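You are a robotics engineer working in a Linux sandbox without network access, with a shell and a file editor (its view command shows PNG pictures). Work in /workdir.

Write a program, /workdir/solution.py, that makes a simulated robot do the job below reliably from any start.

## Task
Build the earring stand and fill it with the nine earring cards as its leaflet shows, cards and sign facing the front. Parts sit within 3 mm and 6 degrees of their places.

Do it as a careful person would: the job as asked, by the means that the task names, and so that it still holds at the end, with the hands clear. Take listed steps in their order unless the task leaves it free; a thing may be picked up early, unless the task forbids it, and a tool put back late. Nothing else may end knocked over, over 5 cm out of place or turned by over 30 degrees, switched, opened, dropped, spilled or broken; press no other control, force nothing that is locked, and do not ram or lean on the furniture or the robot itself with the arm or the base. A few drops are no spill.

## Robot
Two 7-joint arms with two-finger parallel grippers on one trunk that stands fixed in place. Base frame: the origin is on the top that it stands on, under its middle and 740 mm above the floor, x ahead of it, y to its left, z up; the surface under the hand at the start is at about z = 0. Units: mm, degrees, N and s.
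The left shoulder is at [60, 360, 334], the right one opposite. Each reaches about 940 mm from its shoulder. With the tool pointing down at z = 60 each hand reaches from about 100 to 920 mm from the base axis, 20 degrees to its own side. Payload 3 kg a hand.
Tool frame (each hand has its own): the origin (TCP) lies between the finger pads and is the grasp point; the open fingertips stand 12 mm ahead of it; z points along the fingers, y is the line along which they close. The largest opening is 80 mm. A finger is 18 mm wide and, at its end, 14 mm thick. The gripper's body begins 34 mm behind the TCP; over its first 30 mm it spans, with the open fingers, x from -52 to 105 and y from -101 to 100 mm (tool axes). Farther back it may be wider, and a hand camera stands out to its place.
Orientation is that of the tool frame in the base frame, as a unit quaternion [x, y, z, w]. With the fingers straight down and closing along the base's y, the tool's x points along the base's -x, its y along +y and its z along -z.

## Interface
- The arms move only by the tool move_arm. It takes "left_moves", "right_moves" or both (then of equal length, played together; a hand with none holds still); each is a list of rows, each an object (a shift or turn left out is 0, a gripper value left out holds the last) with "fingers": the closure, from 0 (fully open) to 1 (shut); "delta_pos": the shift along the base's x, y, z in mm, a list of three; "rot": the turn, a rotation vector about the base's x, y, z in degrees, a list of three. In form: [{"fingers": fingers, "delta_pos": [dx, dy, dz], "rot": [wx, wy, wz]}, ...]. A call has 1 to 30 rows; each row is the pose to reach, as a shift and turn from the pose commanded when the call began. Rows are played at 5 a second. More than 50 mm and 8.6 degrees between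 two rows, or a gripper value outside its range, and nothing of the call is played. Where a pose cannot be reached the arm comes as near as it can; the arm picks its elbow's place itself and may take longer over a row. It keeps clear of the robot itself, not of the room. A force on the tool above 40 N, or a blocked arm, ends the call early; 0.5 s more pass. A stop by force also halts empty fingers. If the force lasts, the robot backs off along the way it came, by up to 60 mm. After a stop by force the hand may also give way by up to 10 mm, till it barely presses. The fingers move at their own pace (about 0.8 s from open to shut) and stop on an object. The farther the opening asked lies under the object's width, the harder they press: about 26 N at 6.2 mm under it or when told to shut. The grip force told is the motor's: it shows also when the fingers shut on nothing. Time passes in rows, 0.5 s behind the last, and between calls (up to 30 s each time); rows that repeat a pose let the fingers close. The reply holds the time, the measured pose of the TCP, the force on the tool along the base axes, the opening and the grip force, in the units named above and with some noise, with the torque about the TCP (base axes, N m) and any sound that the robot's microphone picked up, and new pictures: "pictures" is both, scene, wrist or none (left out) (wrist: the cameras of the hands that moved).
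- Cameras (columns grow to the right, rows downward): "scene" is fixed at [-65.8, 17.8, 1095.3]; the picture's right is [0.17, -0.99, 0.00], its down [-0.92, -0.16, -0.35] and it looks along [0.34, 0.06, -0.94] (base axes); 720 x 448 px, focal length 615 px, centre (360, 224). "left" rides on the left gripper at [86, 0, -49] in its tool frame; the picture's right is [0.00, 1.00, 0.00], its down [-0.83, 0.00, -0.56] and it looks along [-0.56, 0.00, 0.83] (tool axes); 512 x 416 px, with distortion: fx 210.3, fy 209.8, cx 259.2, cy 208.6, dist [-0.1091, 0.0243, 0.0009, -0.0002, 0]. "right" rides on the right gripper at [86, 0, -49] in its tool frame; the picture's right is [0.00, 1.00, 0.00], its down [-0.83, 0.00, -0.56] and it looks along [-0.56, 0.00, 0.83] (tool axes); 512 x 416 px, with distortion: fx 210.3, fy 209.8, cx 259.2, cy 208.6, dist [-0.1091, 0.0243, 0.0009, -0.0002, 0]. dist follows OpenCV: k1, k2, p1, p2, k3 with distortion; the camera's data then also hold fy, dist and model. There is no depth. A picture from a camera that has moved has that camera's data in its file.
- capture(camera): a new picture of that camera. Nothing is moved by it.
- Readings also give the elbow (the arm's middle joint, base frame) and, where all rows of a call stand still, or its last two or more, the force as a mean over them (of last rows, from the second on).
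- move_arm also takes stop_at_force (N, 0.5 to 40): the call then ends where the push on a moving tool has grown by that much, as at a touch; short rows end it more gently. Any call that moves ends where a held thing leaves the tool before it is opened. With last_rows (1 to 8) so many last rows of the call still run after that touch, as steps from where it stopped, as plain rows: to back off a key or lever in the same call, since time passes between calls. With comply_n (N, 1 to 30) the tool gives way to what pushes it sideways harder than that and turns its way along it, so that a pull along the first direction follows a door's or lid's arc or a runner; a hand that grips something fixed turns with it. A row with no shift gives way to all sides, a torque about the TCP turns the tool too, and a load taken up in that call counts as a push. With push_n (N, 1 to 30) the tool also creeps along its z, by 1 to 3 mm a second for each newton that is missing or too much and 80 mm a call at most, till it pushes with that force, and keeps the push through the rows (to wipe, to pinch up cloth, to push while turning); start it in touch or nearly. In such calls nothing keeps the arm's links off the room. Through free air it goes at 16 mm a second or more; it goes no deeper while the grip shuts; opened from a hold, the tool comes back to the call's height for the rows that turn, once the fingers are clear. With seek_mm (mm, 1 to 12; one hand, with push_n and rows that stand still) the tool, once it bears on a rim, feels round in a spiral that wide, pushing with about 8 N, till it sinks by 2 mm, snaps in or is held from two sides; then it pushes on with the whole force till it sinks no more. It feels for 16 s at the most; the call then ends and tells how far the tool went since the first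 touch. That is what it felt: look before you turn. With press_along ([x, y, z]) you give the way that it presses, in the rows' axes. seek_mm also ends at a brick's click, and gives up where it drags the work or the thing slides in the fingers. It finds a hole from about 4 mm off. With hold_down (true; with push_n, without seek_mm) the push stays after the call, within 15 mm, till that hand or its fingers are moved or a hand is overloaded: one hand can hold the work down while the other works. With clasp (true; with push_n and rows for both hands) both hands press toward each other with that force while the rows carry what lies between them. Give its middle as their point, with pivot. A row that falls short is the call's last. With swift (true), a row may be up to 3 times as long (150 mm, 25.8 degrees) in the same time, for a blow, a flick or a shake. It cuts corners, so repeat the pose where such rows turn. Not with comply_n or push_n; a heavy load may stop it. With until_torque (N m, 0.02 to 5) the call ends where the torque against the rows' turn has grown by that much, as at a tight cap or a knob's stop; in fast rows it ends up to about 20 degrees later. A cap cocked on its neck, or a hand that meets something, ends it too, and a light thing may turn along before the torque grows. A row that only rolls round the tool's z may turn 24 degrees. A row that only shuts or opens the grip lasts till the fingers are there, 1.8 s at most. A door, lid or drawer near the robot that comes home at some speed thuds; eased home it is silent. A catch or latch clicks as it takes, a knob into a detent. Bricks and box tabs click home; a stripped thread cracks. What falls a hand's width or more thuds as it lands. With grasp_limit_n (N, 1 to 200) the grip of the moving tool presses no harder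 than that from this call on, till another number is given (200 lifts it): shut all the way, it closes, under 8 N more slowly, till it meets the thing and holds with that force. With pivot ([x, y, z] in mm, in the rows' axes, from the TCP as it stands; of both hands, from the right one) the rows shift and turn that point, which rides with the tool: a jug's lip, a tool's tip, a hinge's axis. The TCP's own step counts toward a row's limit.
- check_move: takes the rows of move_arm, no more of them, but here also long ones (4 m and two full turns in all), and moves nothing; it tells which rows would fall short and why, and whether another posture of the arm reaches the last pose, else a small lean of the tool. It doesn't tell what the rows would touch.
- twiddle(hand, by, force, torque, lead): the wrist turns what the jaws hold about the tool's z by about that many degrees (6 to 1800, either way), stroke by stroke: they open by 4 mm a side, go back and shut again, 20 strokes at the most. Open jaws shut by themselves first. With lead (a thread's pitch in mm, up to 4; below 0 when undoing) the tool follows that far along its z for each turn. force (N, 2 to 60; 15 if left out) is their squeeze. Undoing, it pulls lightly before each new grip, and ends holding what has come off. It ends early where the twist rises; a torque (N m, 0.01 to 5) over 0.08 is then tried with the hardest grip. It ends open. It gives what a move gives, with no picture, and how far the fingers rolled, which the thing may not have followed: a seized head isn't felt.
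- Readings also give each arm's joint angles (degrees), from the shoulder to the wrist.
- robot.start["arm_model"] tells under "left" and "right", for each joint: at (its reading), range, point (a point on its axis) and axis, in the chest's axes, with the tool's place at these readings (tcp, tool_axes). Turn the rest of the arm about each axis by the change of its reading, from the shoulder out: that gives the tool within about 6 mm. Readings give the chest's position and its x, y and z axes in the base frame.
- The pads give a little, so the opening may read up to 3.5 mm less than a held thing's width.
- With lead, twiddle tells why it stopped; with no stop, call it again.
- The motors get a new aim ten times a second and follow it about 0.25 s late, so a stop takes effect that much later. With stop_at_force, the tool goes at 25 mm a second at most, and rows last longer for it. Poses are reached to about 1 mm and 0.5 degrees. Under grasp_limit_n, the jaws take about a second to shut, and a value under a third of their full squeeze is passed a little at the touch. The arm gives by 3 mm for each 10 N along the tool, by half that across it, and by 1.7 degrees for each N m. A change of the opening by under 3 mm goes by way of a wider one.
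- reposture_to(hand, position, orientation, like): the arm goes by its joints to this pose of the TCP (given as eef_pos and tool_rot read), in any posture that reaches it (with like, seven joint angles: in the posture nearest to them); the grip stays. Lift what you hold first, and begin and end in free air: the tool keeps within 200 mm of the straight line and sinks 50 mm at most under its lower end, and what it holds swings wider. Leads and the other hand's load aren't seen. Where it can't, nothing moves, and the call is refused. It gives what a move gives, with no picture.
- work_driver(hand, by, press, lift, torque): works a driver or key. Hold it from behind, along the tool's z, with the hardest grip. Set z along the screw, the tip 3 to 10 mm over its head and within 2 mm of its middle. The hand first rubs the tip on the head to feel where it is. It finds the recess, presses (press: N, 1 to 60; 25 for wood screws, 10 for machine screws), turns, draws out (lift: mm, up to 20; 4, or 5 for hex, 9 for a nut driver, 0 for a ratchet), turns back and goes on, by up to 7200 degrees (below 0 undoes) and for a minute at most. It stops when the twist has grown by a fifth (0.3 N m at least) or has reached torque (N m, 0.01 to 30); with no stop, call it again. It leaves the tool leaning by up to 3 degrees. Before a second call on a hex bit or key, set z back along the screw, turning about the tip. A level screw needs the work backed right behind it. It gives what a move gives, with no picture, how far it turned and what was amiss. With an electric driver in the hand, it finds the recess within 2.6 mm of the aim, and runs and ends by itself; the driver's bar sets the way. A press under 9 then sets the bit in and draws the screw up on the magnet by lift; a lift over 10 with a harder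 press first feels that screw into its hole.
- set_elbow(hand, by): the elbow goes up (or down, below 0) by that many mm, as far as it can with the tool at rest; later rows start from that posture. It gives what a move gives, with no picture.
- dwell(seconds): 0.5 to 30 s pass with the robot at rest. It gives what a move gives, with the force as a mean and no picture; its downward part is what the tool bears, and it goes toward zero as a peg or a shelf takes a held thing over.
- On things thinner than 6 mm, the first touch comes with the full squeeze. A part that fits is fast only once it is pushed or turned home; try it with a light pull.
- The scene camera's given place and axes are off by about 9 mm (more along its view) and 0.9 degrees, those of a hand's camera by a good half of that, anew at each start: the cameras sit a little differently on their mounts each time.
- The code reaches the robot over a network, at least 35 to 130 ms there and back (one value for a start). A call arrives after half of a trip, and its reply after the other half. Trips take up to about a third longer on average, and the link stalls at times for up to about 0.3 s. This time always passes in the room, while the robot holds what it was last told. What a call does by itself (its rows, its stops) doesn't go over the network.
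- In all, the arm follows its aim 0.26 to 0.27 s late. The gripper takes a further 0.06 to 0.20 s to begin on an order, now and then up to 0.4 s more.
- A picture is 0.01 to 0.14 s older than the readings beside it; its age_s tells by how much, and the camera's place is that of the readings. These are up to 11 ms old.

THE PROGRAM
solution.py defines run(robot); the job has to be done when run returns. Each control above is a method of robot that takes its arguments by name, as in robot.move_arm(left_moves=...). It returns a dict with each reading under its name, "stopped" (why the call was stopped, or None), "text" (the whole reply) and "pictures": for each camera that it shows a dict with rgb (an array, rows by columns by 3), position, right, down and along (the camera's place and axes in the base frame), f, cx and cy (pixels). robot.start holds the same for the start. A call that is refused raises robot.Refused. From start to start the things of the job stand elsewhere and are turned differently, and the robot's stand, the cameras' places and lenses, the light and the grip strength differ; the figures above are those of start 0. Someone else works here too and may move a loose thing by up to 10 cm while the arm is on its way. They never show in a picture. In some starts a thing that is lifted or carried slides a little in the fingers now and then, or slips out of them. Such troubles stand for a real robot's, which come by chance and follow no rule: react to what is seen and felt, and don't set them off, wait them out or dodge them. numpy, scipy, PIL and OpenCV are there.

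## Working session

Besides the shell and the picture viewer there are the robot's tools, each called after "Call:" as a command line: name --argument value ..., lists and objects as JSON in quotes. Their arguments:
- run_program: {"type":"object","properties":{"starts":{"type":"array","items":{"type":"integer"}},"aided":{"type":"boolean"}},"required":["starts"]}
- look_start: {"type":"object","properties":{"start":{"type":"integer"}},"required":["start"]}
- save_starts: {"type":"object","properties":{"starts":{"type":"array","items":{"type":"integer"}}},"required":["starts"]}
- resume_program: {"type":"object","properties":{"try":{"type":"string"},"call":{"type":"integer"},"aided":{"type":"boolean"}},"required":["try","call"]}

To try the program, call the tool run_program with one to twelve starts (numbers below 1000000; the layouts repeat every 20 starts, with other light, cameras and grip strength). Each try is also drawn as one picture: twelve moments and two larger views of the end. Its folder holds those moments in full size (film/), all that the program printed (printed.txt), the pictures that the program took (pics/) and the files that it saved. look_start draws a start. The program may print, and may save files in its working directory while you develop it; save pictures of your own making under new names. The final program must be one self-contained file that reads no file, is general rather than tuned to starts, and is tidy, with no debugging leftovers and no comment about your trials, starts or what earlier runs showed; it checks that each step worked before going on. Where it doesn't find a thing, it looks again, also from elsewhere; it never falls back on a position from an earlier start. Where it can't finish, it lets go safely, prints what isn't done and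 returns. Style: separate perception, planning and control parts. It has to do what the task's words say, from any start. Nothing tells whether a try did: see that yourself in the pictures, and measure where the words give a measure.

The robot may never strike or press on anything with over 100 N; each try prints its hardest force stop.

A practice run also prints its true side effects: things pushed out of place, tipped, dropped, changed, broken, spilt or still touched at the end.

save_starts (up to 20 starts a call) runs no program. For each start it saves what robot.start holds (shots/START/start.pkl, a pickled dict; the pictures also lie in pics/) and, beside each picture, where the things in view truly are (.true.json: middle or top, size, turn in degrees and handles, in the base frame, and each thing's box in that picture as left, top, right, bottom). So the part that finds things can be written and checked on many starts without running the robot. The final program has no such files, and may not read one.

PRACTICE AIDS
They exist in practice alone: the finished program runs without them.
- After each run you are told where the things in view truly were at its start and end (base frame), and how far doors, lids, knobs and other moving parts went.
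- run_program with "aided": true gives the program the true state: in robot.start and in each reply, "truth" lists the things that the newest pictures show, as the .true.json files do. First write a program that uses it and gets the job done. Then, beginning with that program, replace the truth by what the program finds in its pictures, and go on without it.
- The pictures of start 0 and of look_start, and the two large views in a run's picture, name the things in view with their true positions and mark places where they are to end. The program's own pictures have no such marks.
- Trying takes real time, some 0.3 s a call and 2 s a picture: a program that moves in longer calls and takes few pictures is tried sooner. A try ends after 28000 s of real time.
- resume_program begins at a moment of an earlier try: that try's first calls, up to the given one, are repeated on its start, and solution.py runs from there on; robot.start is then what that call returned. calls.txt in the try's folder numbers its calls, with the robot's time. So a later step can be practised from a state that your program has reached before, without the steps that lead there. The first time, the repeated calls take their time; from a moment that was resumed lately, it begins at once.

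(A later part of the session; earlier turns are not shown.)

View /workdir/view/sc0.png

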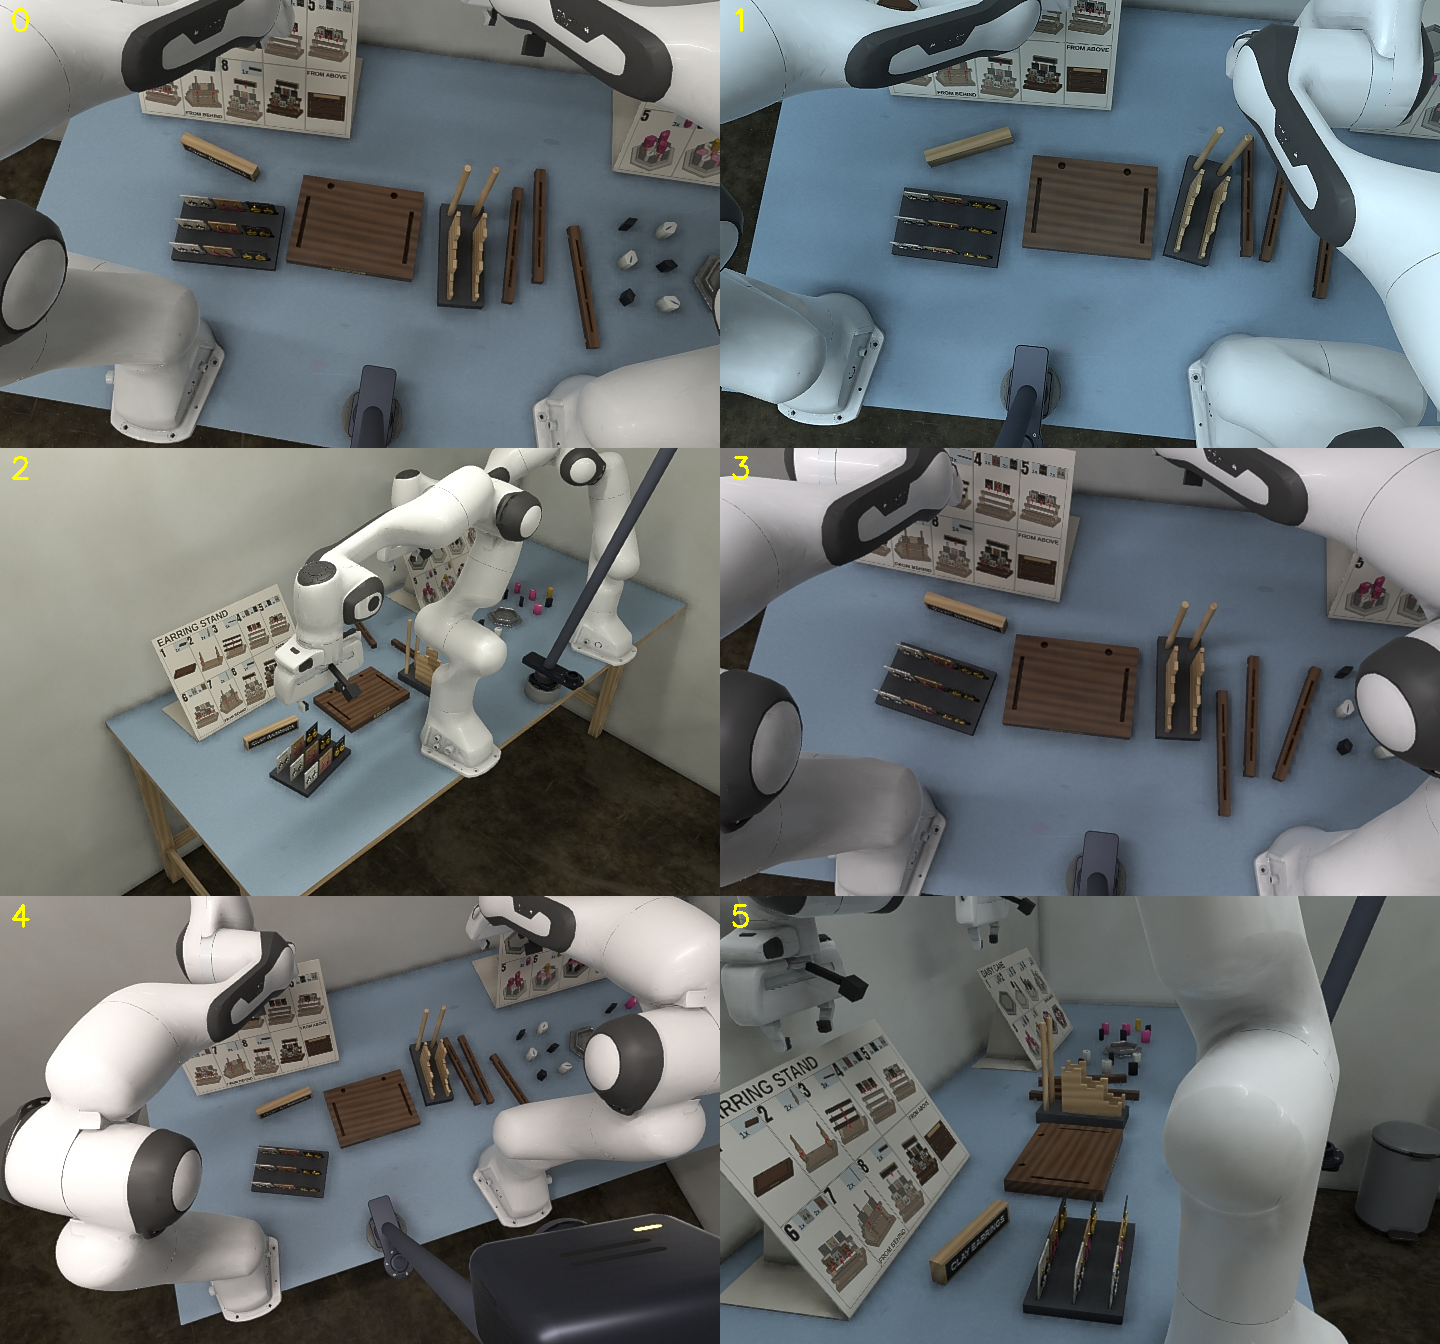

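View /workdir/view/sc1.png

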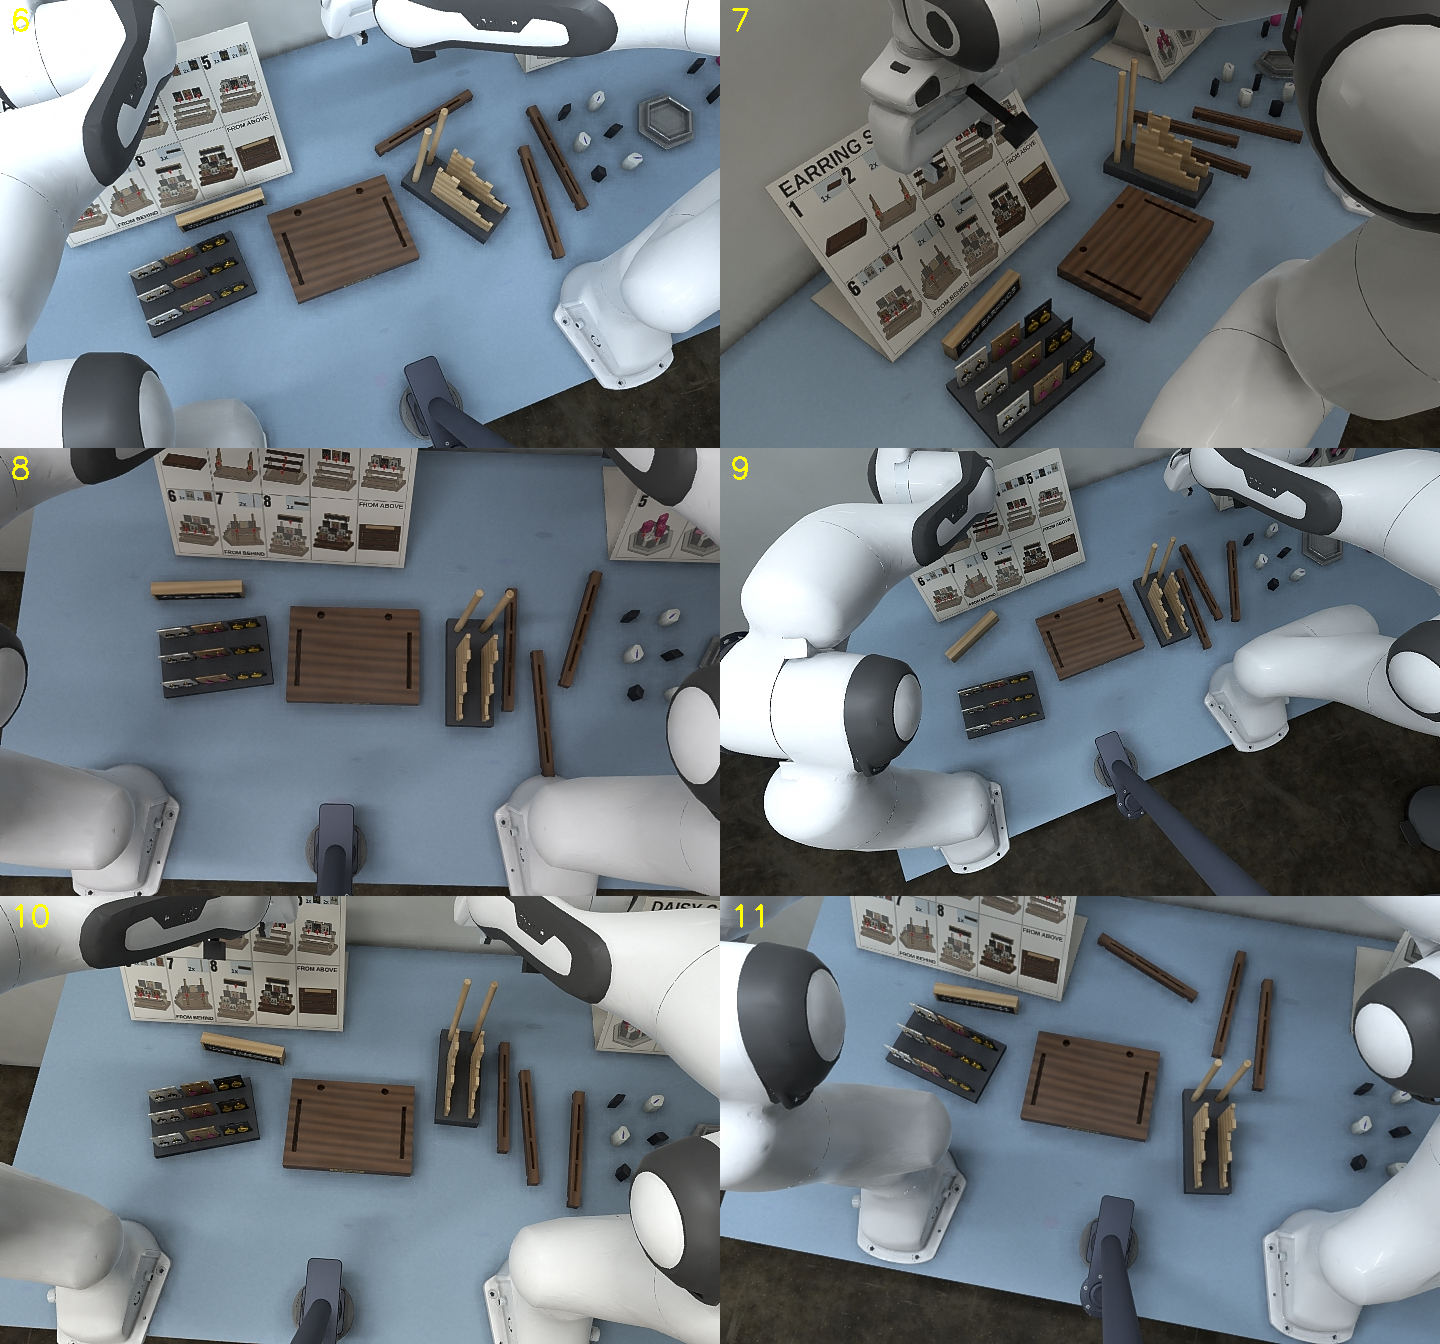

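View /workdir/view/sc2.png

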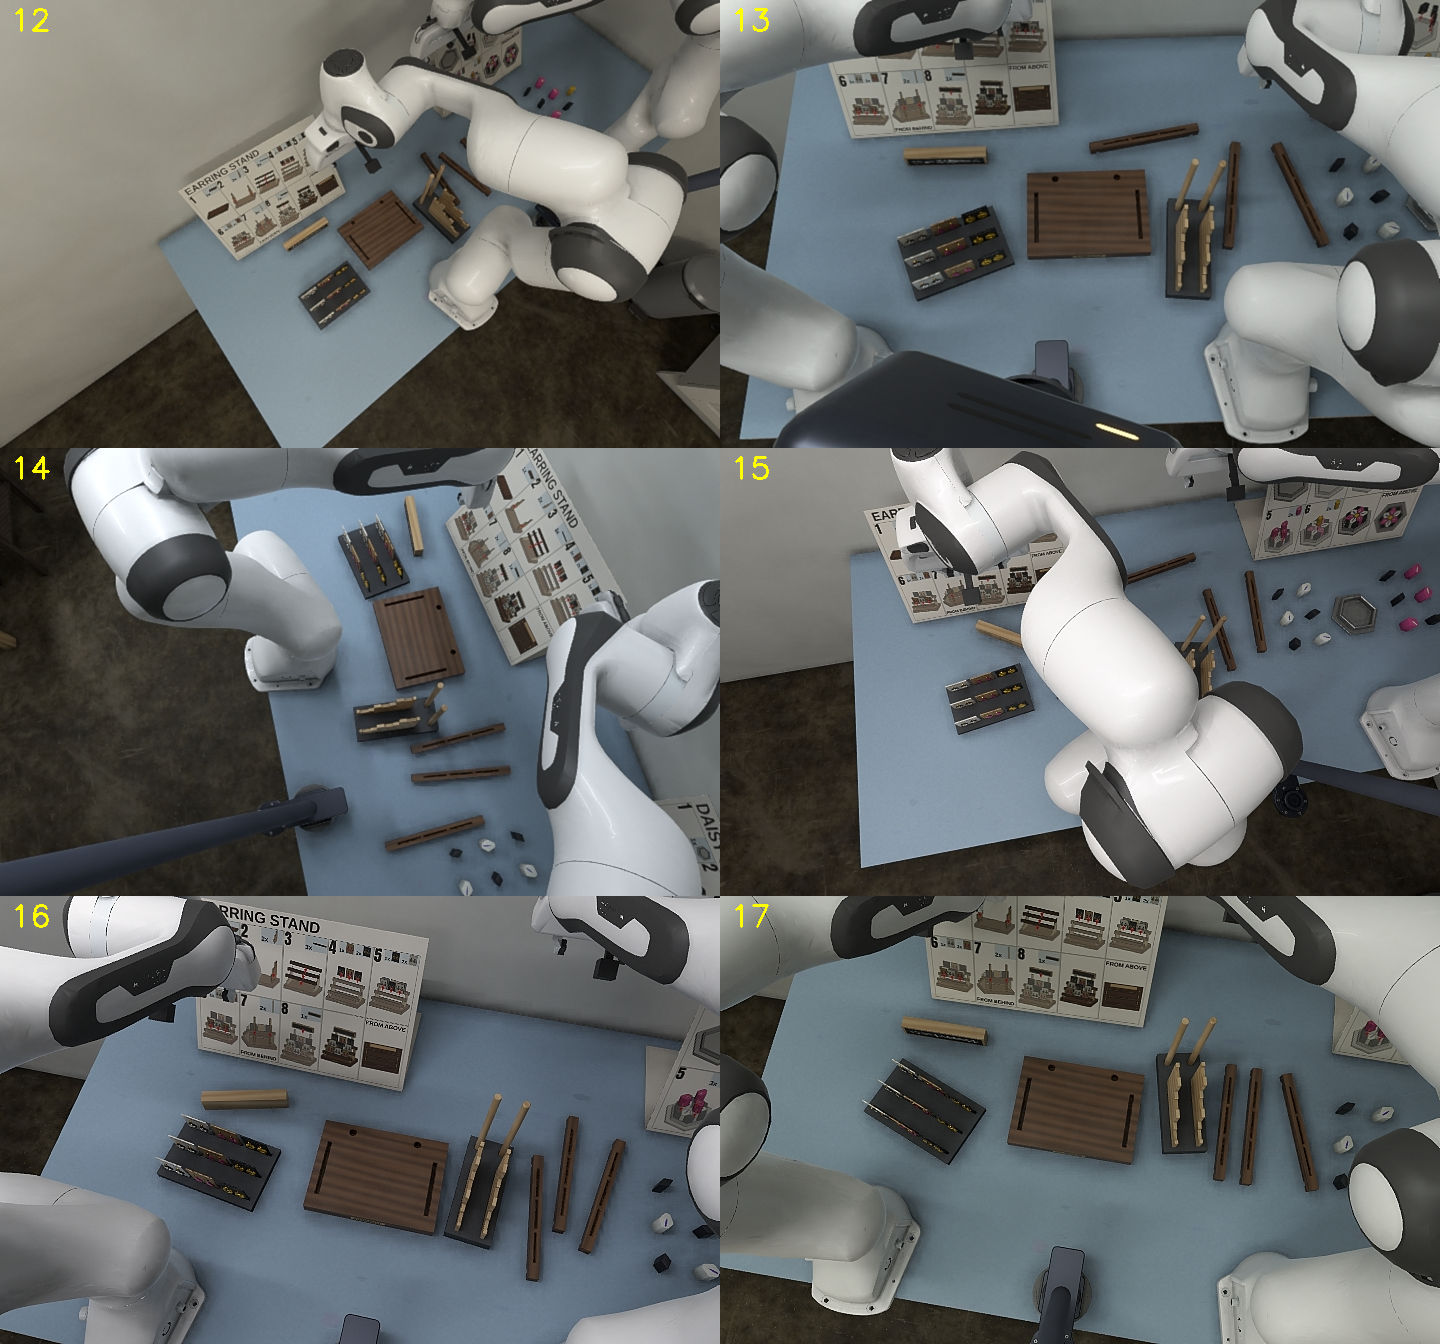

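View /workdir/view/sc3.png

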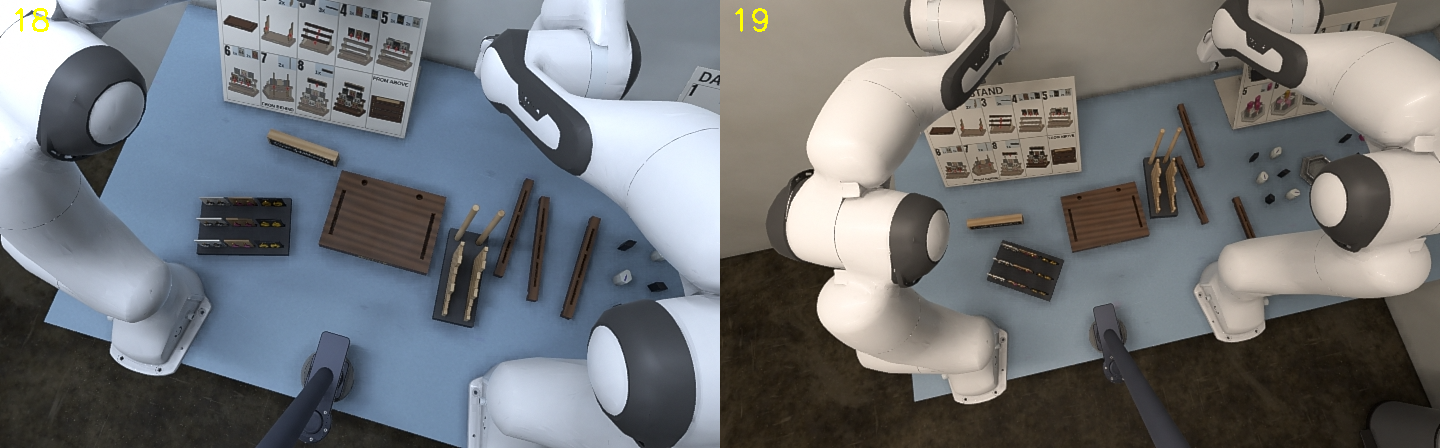

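```bash
cd /workdir; cat > dev/layouts.py <<'E'
import json,pickle,numpy as np
def truth(s):
    seen={}
    for c in ['scene','left','right']:
        d=json.load(open(f'/workdir/shots/{s}/pics/000_{c}.true.json'))
        for t in d['things']:
            seen[(t['name'],tuple(t['centre']))]=t
    return list(seen.values())
if __name__=='__main__':
  for s in range(20):
    T=truth(s); d=pickle.load(open(f'shots/{s}/start.pkl','rb'))
    g=lambda n:[(int(t['centre'][0]),int(t['centre'][1]),int(t['yaw'])) for t in T if n in t['name']]
    print(s,'cheek',g('cheek'),'rail',g('rail'),'sign',g('earring sign'))
    print('    pink',g('pink'),'nyellow',len(g('yellow')),'ndaisy',len(g('daisy')),'tilt',set(t['tilt'] for t in T if 'card' in t['name']), 'z',set(t['foot_top_z'][0] for t in T))
    print('    L',d['left_eef_pos'],d['left_tool_rot'],'R',d['right_eef_pos'],'cam',d['pictures']['scene']['position'],d['pictures']['scene']['f'], d['arm_model']['left']['point'][0],d['arm_model']['right']['point'][0],d['chest position'])
    p=d['pictures']['left'];print('    ',{k:v for k,v in p.items() if k in('f','fy','cx','cy','dist','along')}, np.round(np.array(p['position'])-d['left_eef_pos'],1))
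E
python3 dev/layouts.py; python3 -c "import matplotlib; print(matplotlib.__version__)"; pip list 2>/dev/null; which gcc g++
```

```text
0 cheek [(282, -97, -85), (285, -141, -85)] rail [(346, -209, -1), (391, -254, 2), (287, -339, 11)] sign [(428, 361, -107)]
    pink [(235, 308, -87), (280, 311, -87), (324, 313, -87)] nyellow 2 ndaisy 3 tilt {4} z {0.0, 5.0, 6.0}
    L [485.3, 295.1, 324.5] [0.0, 1.0, 0.0, 0.0] R [536.7, -125.2, 380.7] cam [ -65.8   17.8 1095.3] 615.4 [60.0, 360.0, 0.0] [60.0, -360.0, 0.0] [-0.1, -0.0, 334.2]
     {'along': array([ 5.626e-01, -7.000e-04, -8.267e-01]), 'f': 210.3, 'cx': 259.2, 'cy': 208.6, 'fy': 209.8, 'dist': array([-0.1091,  0.0243,  0.0009, -0.0002,  0.    ])} [-86.5  -0.5  49.4]
1 cheek [(324, -238, -100), (316, -281, -100)] rail [(381, -353, 2), (375, -408, -9), (319, -500, -6)] sign [(420, 164, 113)]
    pink [(220, 181, -92), (265, 179, -92), (310, 178, -92)] nyellow 2 ndaisy 3 tilt {4} z {0.0, 5.0, 6.0}
    L [553.3, 84.7, 277.4] [-0.001, 1.0, 0.0, 0.0] R [454.0, -327.3, 321.2] cam [  68.9  -78.5 1109.6] 615.4 [60.0, 360.0, 0.0] [60.0, -360.0, 0.0] [-0.1, 0.1, 333.8]
     {'along': array([ 5.623e-01,  5.000e-04, -8.270e-01]), 'f': 210.3, 'cx': 259.2, 'cy': 208.6, 'fy': 209.8, 'dist': array([-0.1091,  0.0243,  0.0009, -0.0002,  0.    ])} [-86.5  -0.4  49.8]
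2 cheek [(219, 250, -86), (222, 206, -86)] rail [(370, 156, 0), (607, 181, -20), (317, 16, -13)] sign [(381, 717, -98)]
    pink [(179, 690, -76), (223, 701, -76), (267, 711, -76)] nyellow 2 ndaisy 3 tilt {4} z {0.0, 5.0, 6.0}
    L [68.3, 779.8, 381.9] [0.0, 1.0, 0.0, 0.0] R [506.7, 101.3, 273.4] cam [-695.7 1369.  1183.5] 615.4 [60.0, 360.0, 0.0] [60.0, -360.0, 0.0] [-0.0, 0.0, 333.8]
     {'along': array([ 5.620e-01,  3.000e-04, -8.271e-01]), 'f': 210.3, 'cx': 259.2, 'cy': 208.6, 'fy': 209.8, 'dist': array([-0.1091,  0.0243,  0.0009, -0.0002,  0.    ])} [-86.4   0.1  49.6]
3 cheek [(325, -94, -86), (328, -138, -86)] rail [(242, -202, 4), (316, -250, 0), (312, -334, -17)] sign [(448, 297, -102)]
    pink [(251, 337, -102), (295, 328, -102), (339, 319, -102)] nyellow 2 ndaisy 3 tilt {4} z {0.0, 5.0, 6.0}
    L [512.6, 362.6, 276.2] [0.0, 1.0, 0.0, 0.0] R [627.8, -62.0, 320.8] cam [   5.9   34.  1093.4] 615.4 [60.0, 360.0, 0.0] [60.0, -360.0, 0.0] [0.1, -0.1, 334.0]
     {'along': array([ 0.5624,  0.0011, -0.8269]), 'f': 210.3, 'cx': 259.2, 'cy': 208.6, 'fy': 209.8, 'dist': array([-0.1091,  0.0243,  0.0009, -0.0002,  0.    ])} [-86.1  -1.   49.5]
4 cheek [(361, -244, -96), (356, -288, -96)] rail [(363, -353, 4), (355, -396, 0), (269, -477, 9)] sign [(418, 157, -83)]
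    pink [(181, 209, -113), (222, 192, -113), (264, 174, -113)] nyellow 2 ndaisy 3 tilt {4} z {0.0, 5.0, 6.0}
    L [540.0, 131.8, 343.5] [0.0, 1.0, 0.0, 0.0] R [506.2, -438.2, 353.0] cam [ -75.1   78.1 1106.5] 421.7 [60.0, 360.0, 0.0] [60.0, -360.0, 0.0] [0.1, -0.0, 334.1]
     {'along': array([ 5.625e-01,  1.000e-04, -8.268e-01]), 'f': 210.3, 'cx': 259.2, 'cy': 208.6, 'fy': 209.8, 'dist': array([-0.1091,  0.0243,  0.0009, -0.0002,  0.    ])} [-86.3  -0.6  49.5]
5 cheek [(322, -245, -92), (321, -289, -92)] rail [(382, -356, -2), (351, -403, 1), (393, -481, 17)] sign [(407, 199, -103)]
    pink [(192, 205, -87), (237, 207, -87), (282, 209, -87)] nyellow 2 ndaisy 3 tilt {4} z {0.0, 5.0, 6.0}
    L [664.7, 132.4, 291.9] [0.0, 1.0, 0.0, 0.0] R [564.2, -333.9, 364.3] cam [112.1 772.1 509.8] 549.5 [60.0, 360.0, 0.0] [60.0, -360.0, 0.0] [0.0, 0.1, 333.9]
     {'along': array([ 5.630e-01, -3.000e-04, -8.265e-01]), 'f': 210.3, 'cx': 259.2, 'cy': 208.6, 'fy': 209.8, 'dist': array([-0.1091,  0.0243,  0.0009, -0.0002,  0.    ])} [-85.4   0.6  49.8]
6 cheek [(299, -186, -59), (322, -224, -59)] rail [(338, -410, 179), (494, -202, 103), (267, -341, -9)] sign [(456, 217, -91)]
    pink [(298, 301, -86), (343, 304, -86), (388, 307, -86)] nyellow 2 ndaisy 3 tilt {4} z {0.0, 5.0, 6.0}
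    L [536.5, 286.0, 339.0] [0.0, 1.0, 0.0, 0.0] R [504.0, -113.0, 336.6] cam [  16.1  144.3 1077.5] 615.4 [60.0, 360.0, 0.0] [60.0, -360.0, 0.0] [0.1, 0.0, 334.0]
     {'along': array([ 5.630e-01,  7.000e-04, -8.265e-01]), 'f': 210.3, 'cx': 259.2, 'cy': 208.6, 'fy': 209.8, 'dist': array([-0.1091,  0.0243,  0.0009, -0.0002,  0.    ])} [-86.3   0.   49.7]
7 cheek [(366, -134, -88), (368, -178, -88)] rail [(359, -248, 3), (411, -308, -170), (309, -391, -169)] sign [(460, 275, -90)]
    pink [(301, 330, -104), (344, 319, -104), (388, 308, -104)] nyellow 2 ndaisy 3 tilt {4} z {0.0, 5.0, 6.0}
    L [469.1, 256.3, 322.9] [0.0, 1.0, 0.0, 0.0] R [651.6, -170.6, 370.5] cam [ 40.3 657.2 789.8] 615.4 [60.0, 360.0, 0.0] [60.0, -360.0, 0.0] [0.2, 0.1, 334.0]
     {'along': array([ 0.5618, -0.0009, -0.8272]), 'f': 210.3, 'cx': 259.2, 'cy': 208.6, 'fy': 209.8, 'dist': array([-0.1091,  0.0243,  0.0009, -0.0002,  0.    ])} [-86.7   0.3  49.8]
8 cheek [(281, -202, -91), (281, -246, -91)] rail [(350, -298, -3), (236, -352, 3), (392, -427, -18)] sign [(442, 261, -87)]
    pink [(275, 216, -81), (320, 223, -81), (364, 230, -81)] nyellow 2 ndaisy 3 tilt {4} z {0.0, 5.0, 6.0}
    L [616.7, 203.0, 306.5] [0.0, 1.0, 0.0, 0.0] R [597.3, -333.4, 336.4] cam [  61.8  -24.8 1082.8] 615.4 [60.0, 360.0, 0.0] [60.0, -360.0, 0.0] [0.1, 0.1, 334.2]
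     {'along': array([ 5.633e-01, -5.000e-04, -8.262e-01]), 'f': 210.3, 'cx': 259.2, 'cy': 208.6, 'fy': 209.8, 'dist': array([-0.1091,  0.0243,  0.0009, -0.0002,  0.    ])} [-85.3  -0.3  49.7]
9 cheek [(301, -247, -91), (300, -291, -91)] rail [(295, -345, -6), (355, -396, 0), (326, -478, -23)] sign [(433, 207, 115)]
    pink [(196, 205, -97), (240, 199, -97), (285, 194, -97)] nyellow 2 ndaisy 3 tilt {4} z {0.0, 5.0, 6.0}
    L [587.4, 128.2, 283.7] [0.0, 1.0, 0.0, 0.0] R [432.0, -355.9, 334.6] cam [   3.1   87.4 1065.4] 439.9 [60.0, 360.0, 0.0] [60.0, -360.0, 0.0] [0.1, -0.1, 334.0]
     {'along': array([ 5.622e-01,  4.000e-04, -8.270e-01]), 'f': 210.3, 'cx': 259.2, 'cy': 208.6, 'fy': 209.8, 'dist': array([-0.1091,  0.0243,  0.0009, -0.0002,  0.    ])} [-85.8   0.5  49.3]
10 cheek [(422, -197, -92), (420, -241, -92)] rail [(414, -305, -2), (356, -351, 3), (319, -436, -6)] sign [(474, 196, -98)]
    pink [(285, 240, -75), (329, 252, -75), (372, 264, -75)] nyellow 2 ndaisy 3 tilt {4} z {0.0, 5.0, 6.0}
    L [518.1, 168.1, 323.7] [0.0, 1.0, 0.0, 0.0] R [511.3, -250.8, 348.5] cam [ -61.9  -51.1 1083.6] 615.4 [60.0, 360.0, 0.0] [60.0, -360.0, 0.0] [0.0, 0.0, 334.0]
     {'along': array([ 5.602e-01, -4.000e-04, -8.283e-01]), 'f': 210.3, 'cx': 259.2, 'cy': 208.6, 'fy': 209.8, 'dist': array([-0.1091,  0.0243,  0.0009, -0.0002,  0.    ])} [-85.4   0.   49.4]
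11 cheek [(188, -125, -81), (195, -168, -81)] rail [(540, 16, 65), (494, -152, 175), (443, -222, 1)] sign [(410, 325, -90)]
    pink [(248, 371, -105), (291, 360, -105), (335, 348, -105)] nyellow 2 ndaisy 3 tilt {4} z {0.0, 5.0, 6.0}
    L [497.8, 451.2, 274.5] [0.0, 1.0, 0.0, 0.0] R [626.6, 2.4, 300.9] cam [ -54.8   51.3 1065.1] 600.2 [60.0, 360.0, 0.0] [60.0, -360.0, 0.0] [0.0, -0.1, 334.0]
     {'along': array([ 0.5622,  0.0011, -0.8271]), 'f': 210.3, 'cx': 259.2, 'cy': 208.6, 'fy': 209.8, 'dist': array([-0.1091,  0.0243,  0.0009, -0.0002,  0.    ])} [-85.   -0.5  49.7]
12 cheek [(218, 262, -86), (220, 218, -86)] rail [(349, 148, -9), (304, -17, -3), (309, 68, 7)] sign [(463, 634, -92)]
    pink [(205, 677, -91), (250, 677, -91), (295, 676, -91)] nyellow 2 ndaisy 3 tilt {4} z {0.0, 5.0, 6.0}
    L [448.0, 462.4, 363.7] [0.0, 1.0, 0.0, 0.0] R [555.8, 66.8, 354.6] cam [  77.9  717.1 1077.1] 345.5 [60.0, 360.0, 0.0] [60.0, -360.0, 0.0] [-0.1, 0.1, 334.1]
     {'along': array([ 0.5639,  0.0019, -0.8259]), 'f': 210.3, 'cx': 259.2, 'cy': 208.6, 'fy': 209.8, 'dist': array([-0.1091,  0.0243,  0.0009, -0.0002,  0.    ])} [-86.1   0.8  49.6]
13 cheek [(233, -231, -96), (228, -275, -96)] rail [(492, -191, 100), (363, -352, -11), (360, -484, 15)] sign [(460, 204, -90)]
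    pink [(217, 163, -70), (260, 178, -70), (302, 194, -70)] nyellow 2 ndaisy 3 tilt {4} z {0.0, 5.0, 6.0}
    L [548.6, 111.9, 286.7] [0.0, 1.0, 0.0, 0.0] R [430.4, -394.1, 293.7] cam [-108.   -27.1 1096.2] 615.4 [60.0, 360.0, 0.0] [60.0, -360.0, 0.0] [0.0, -0.2, 334.2]
     {'along': array([ 0.5623,  0.    , -0.827 ]), 'f': 210.3, 'cx': 259.2, 'cy': 208.6, 'fy': 209.8, 'dist': array([-0.1091,  0.0243,  0.0009, -0.0002,  0.    ])} [-86.4  -0.7  49.5]
14 cheek [(203, 172, -96), (198, 129, -96)] rail [(354, 71, 0), (336, -8, -9), (243, -116, 1)] sign [(402, 629, -96)]
    pink [(230, 559, -81), (274, 566, -81), (319, 572, -81)] nyellow 2 ndaisy 3 tilt {4} z {0.0, 5.0, 6.0}
    L [399.0, 491.5, 382.1] [0.0, 1.0, 0.0, 0.0] R [534.4, 95.8, 333.2] cam [ 108.8   -1.6 1055.2] 451.2 [60.0, 360.0, 0.0] [60.0, -360.0, 0.0] [0.2, -0.0, 333.9]
     {'along': array([ 0.5629,  0.0011, -0.8266]), 'f': 210.3, 'cx': 259.2, 'cy': 208.6, 'fy': 209.8, 'dist': array([-0.1091,  0.0243,  0.0009, -0.0002,  0.    ])} [-86.3  -0.5  49.6]
15 cheek [(212, 137, -102), (203, 94, -102)] rail [(351, 8, 2), (546, 127, 101), (384, -98, 172)] sign [(424, 542, 59)]
    pink [(227, 599, -82), (272, 605, -82), (316, 612, -82)] nyellow 2 ndaisy 3 tilt {4} z {0.0, 5.0, 6.0}
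    L [412.5, 542.9, 381.7] [-0.001, 1.0, 0.0, 0.0] R [556.1, 63.4, 334.5] cam [ -15.5  427.  1091.4] 451.0 [60.0, 360.0, 0.0] [60.0, -360.0, 0.0] [0.1, -0.0, 334.0]
     {'along': array([ 5.619e-01,  1.000e-04, -8.271e-01]), 'f': 210.3, 'cx': 259.2, 'cy': 208.6, 'fy': 209.8, 'dist': array([-0.1091,  0.0243,  0.0009, -0.0002,  0.    ])} [-85.7   0.1  49.5]
16 cheek [(319, -128, -96), (314, -172, -96)] rail [(316, -253, -177), (409, -300, -3), (381, -367, -13)] sign [(428, 306, 104)]
    pink [(250, 325, -99), (294, 318, -99), (339, 311, -99)] nyellow 2 ndaisy 3 tilt {4} z {0.0, 5.0, 6.0}
    L [443.2, 325.9, 328.4] [0.0, 1.0, 0.0, 0.0] R [621.8, -231.8, 338.4] cam [ -67.5  -31.9 1050.5] 615.4 [60.0, 360.0, 0.0] [60.0, -360.0, 0.0] [-0.0, 0.0, 334.1]
     {'along': array([ 5.632e-01, -5.000e-04, -8.263e-01]), 'f': 210.3, 'cx': 259.2, 'cy': 208.6, 'fy': 209.8, 'dist': array([-0.1091,  0.0243,  0.0009, -0.0002,  0.    ])} [-85.7   0.6  49.5]
17 cheek [(348, -144, -79), (357, -187, -79)] rail [(355, -247, 0), (355, -296, 0), (359, -385, -163)] sign [(441, 305, -90)]
    pink [(237, 328, -112), (279, 311, -112), (321, 294, -112)] nyellow 2 ndaisy 3 tilt {4} z {0.0, 5.0, 6.0}
    L [549.5, 269.6, 292.2] [0.0, 1.0, 0.0, 0.0] R [594.2, -141.7, 364.0] cam [  18.9   -8.9 1093. ] 601.2 [60.0, 360.0, 0.0] [60.0, -360.0, 0.0] [0.1, -0.1, 334.1]
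     {'along': array([ 5.622e-01, -6.000e-04, -8.270e-01]), 'f': 210.3, 'cx': 259.2, 'cy': 208.6, 'fy': 209.8, 'dist': array([-0.1091,  0.0243,  0.0009, -0.0002,  0.    ])} [-86.   -0.7  49.6]
18 cheek [(234, -182, -87), (236, -226, -87)] rail [(394, -286, -6), (364, -344, 4), (348, -434, -6)] sign [(445, 191, -95)]
    pink [(197, 245, -75), (240, 257, -75), (284, 268, -75)] nyellow 2 ndaisy 3 tilt {4} z {0.0, 5.0, 6.0}
    L [647.4, 179.7, 304.8] [0.0, 1.0, 0.0, 0.0] R [519.6, -211.6, 298.3] cam [ -16.2  -68.2 1086.8] 536.6 [60.0, 360.0, 0.0] [60.0, -360.0, 0.0] [-0.0, -0.1, 333.9]
     {'along': array([ 5.609e-01, -1.000e-04, -8.278e-01]), 'f': 210.3, 'cx': 259.2, 'cy': 208.6, 'fy': 209.8, 'dist': array([-0.1091,  0.0243,  0.0009, -0.0002,  0.    ])} [-85.9  -0.7  49.7]
19 cheek [(365, -232, -98), (359, -275, -98)] rail [(358, -348, 5), (192, -474, -177), (535, -400, 1)] sign [(382, 246, -96)]
    pink [(182, 211, -121), (221, 188, -121), (259, 164, -121)] nyellow 2 ndaisy 3 tilt {4} z {0.0, 5.0, 6.0}
    L [651.7, 167.6, 359.5] [-0.001, 1.0, 0.001, 0.001] R [546.1, -419.6, 335.7] cam [  10.1   76.4 1113.9] 389.8 [60.0, 360.0, 0.0] [60.0, -360.0, 0.0] [-0.0, 0.0, 333.8]
     {'along': array([ 0.5619,  0.0019, -0.8272]), 'f': 210.3, 'cx': 259.2, 'cy': 208.6, 'fy': 209.8, 'dist': array([-0.1091,  0.0243,  0.0009, -0.0002,  0.    ])} [-86.5  -0.6  49.4]Traceback (most recent call last):
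  File "<string>", line 1, in <module>
    import matplotlib; print(matplotlib.__version__)
    ^^^^^^^^^^^^^^^^^
ModuleNotFoundError: No module named 'matplotlib'
which: no gcc in (/usr/local/sbin:/usr/local/bin:/usr/sbin:/usr/bin:/sbin:/bin)
which: no g++ in (/usr/local/sbin:/usr/local/bin:/usr/sbin:/usr/bin:/sbin:/bin)
```

Call:
look_start --start 5

```text
t: 0.0
left_eef_pos: [664.7, 132.4, 291.9]
left_tool_rot: [0.0, 1.0, 0.0, 0.0]
left_wrist_force: [-0.7, -0.2, 0.0]
left_torque: [0.01, 0.02, -0.01]
left_width: 79.9
left_grasp_force: 0.0
left_joint angles: [14.0, 19.0, 7.4, 99.1, -2.7, 62.1, 22.3]
left_elbow: [232.0, 303.9, 608.2]
right_eef_pos: [564.2, -333.9, 364.3]
right_tool_rot: [0.0, 1.0, -0.001, 0.0]
right_wrist_force: [0.9, -0.4, 0.0]
right_torque: [-0.01, 0.02, 0.02]
right_width: 79.9
right_grasp_force: 0.1
right_joint angles: [0.6, -8.7, 2.3, 123.7, 0.3, 65.0, 2.7]
right_elbow: [92.9, -356.4, 658.4]
chest position: [0.0, 0.1, 333.9]
chest axes: [[1.0, 0.0, 0.0], [0.0, 1.0, 0.0], [0.0, 0.0, 1.0]]
pictures: runs/003_start5/pics/000_scene.png, runs/003_start5/pics/000_right.png, runs/003_start5/pics/000_left.png
```

```bash
cd /workdir; python3 - <<'E'
import cv2,numpy as np,pickle
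im=cv2.imread('shots/5/pics/000_scene.png')
a=cv2.resize(im[110:310,260:460],None,fx=4,fy=4,interpolation=cv2.INTER_CUBIC)
im=cv2.imread('shots/7/pics/000_scene.png')
b=cv2.resize(im[40:240,370:590],None,fx=4,fy=4,interpolation=cv2.INTER_CUBIC)
cv2.imwrite('view/a.png',np.hstack([a,b]))
d=pickle.load(open('shots/0/start.pkl','rb'))
def ray(p,u,v):
    if 'dist' in p:
        K=np.array([[p['f'],0,p['cx']],[0,p['fy'],p['cy']],[0,0,1]])
        x,y=cv2.undistortPoints(np.array([[[u,v]]],float),K,p['dist'])[0,0]
    else: x,y=(u-p['cx'])/p['f'],(v-p['cy'])/p['f']
    return np.array(p['position']),np.array(p['along'])+x*np.array(p['right'])+y*np.array(p['down'])
for c,u,v in [('scene',140,110),('scene',352,137),('left',163,147),('left',396,145),('scene',365,58),('right',260,206)]:
    o,r=ray(d['pictures'][c],u,v);print(o-r*o[2]/r[2])
for c,u,v in [('left',460,330)]:
    o,r=ray(d['pictures'][c],u,v)
    for z in (100,150,200):print(o+r*(z-o[2])/r[2])
E
```

```text
[500.217178  571.6367439   0.       ]
[513.5873582  135.24710192   0.        ]
[515.16720877 117.45074932   0.        ]
[509.45834101 550.37578178   0.        ]
[702.73125981 141.30951052   0.        ]
[ 735.38130392 -124.08748732    0.        ]
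[1053.43899095  931.8649534   100.        ]
[933.93570673 815.53327151 150.        ]
[814.43242251 699.20158962 200.        ]
```

View /workdir/view/a.png

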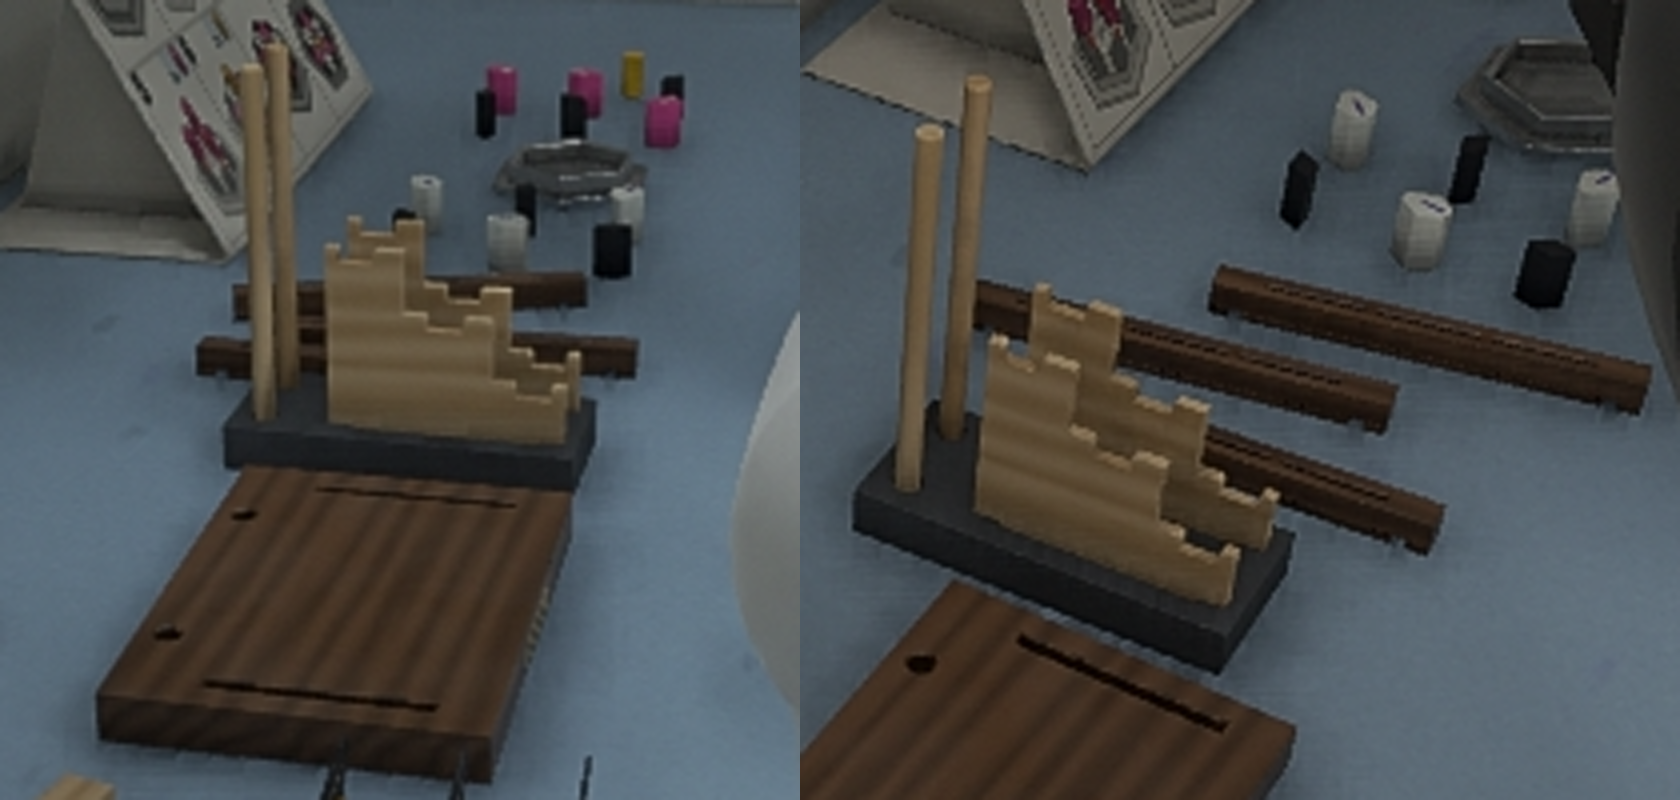

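```bash
cd /workdir; cat > dev/xlib.py <<'E'
import numpy as np, cv2, pickle, os, sys
from scipy.spatial.transform import Rotation as Rot
DOWN=np.diag([-1.,1,-1])
def Rz(d): return Rot.from_euler('z',d,degrees=True).as_matrix()
def Ry(d): return Rot.from_euler('y',d,degrees=True).as_matrix()
def Rx(d): return Rot.from_euler('x',d,degrees=True).as_matrix()
CAM=np.array([86.,0,-49.5])
class X:
    def __init__(s,robot):
        s.r=robot; s.last=robot.start
        s.p={h:np.array(robot.start[h+'_eef_pos'],float) for h in('left','right')}
        s.R={h:Rot.from_quat(robot.start[h+'_tool_rot']).as_matrix() for h in('left','right')}
        s.log=[]
    def meas(s,h): return np.array(s.last[h+'_eef_pos']),Rot.from_quat(s.last[h+'_tool_rot']).as_matrix()
    def go(s,h,p,R=None,f=None,step=40,hold=0,**kw):
        p=np.array(p,float); R=s.R[h] if R is None else R
        d=p-s.p[h]; w=Rot.from_matrix(R@s.R[h].T).as_rotvec(degrees=True)
        n=int(max(1,np.ceil(np.linalg.norm(d)/step),np.ceil(np.linalg.norm(w)/8)))
        if n+hold>30:
            s.go(h,s.p[h]+d/2,Rot.from_rotvec(w/2,degrees=True).as_matrix()@s.R[h],f,step)
            return s.go(h,p,R,f,step,hold,**kw)
        rows=[]
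        for i in list(range(1,n+1))+[n]*hold:
            r={'delta_pos':(d*i/n).tolist(),'rot':(w*i/n).tolist()}
            if f is not None: r['fingers']=f
            rows.append(r)
        s.last=s.r.move_arm(**{h+'_moves':rows},**kw)
        s.p[h],s.R[h]=p,R
        mp,mR=s.meas(h)
        print(h,'to',p.round(1),'err',(mp-p).round(2),Rot.from_matrix(mR@R.T).as_rotvec(degrees=True).round(2),'F',s.last[h+'_wrist_force'],'w',s.last[h+'_width'],'q',s.last[h+'_joint angles'],s.last['stopped'],'t',s.last['t'])
        if s.last['stopped'] or np.linalg.norm(mp-p)>5: s.p[h],s.R[h]=mp,mR; print(s.last['text'])
        return s.last
    def look(s,h,target,dist,yaw,pitch,name=''):
        # pitch: camera depression below horizontal
        R=Rz(yaw)@Ry(pitch-55.8)@DOWN
        a=R@np.array([-.562,0,.827])
        p=np.array(target)-a*dist-R@CAM
        s.go(h,p,R,hold=2)
        return s.snap(h,name)
    def snap(s,h,name=''):
        r=s.r.capture(camera=h)
        s.log.append(dict(name=name,hand=h,pic=r['pictures'][h],read={k:v for k,v in s.last.items() if k!='pictures'},cap={k:v for k,v in r.items() if k!='pictures'}))
        return r
    def save(s):
        pickle.dump(s.log,open('log.pkl','wb'))
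E
cat dev/xlib.py - > solution.py <<'E'
def run(robot):
    x=X(robot)
    print(os.getcwd(), os.listdir('.'), os.path.exists('/workdir/dev'), os.cpu_count())
    print([k for k in dir(robot) if not k.startswith('_')])
    print(robot.start.get('truth'))
    try:
        r=x.look('left',[580,340,120],260,0,35,'leaf'); print(r.keys(), r['text']); print(x.last['text'])
        for y in (480,340,200):
            x.look('left',[600,y,170],150,0,35,'leaf')
        for y in (200,340,480):
            x.look('left',[545,y,70],165,0,50,'leaf')
        x.go('left',[420,400,330],DOWN)
        r=x.look('left',[280,310,30],250,0,80,'cards'); print(r.get('truth'))
        x.go('left',[400,200,330],DOWN)
        r=x.look('left',[300,90,20],330,0,85,'base'); print(r.get('truth'))
        r=x.look('left',[300,100,20],180,-60,70,'base')
        r=x.look('left',[300,-97,80],200,-85,35,'cheek'); print(r.get('truth'))
        x.go('left',[400,300,330],DOWN)
        x.go('right',[400,-350,330],DOWN)
        x.look('right',[330,-300,0],280,0,85,'rails')
        x.look('right',[290,-339,10],150,80,50,'rails')
    finally:
        x.save()
E
```

```text
(no output)
```

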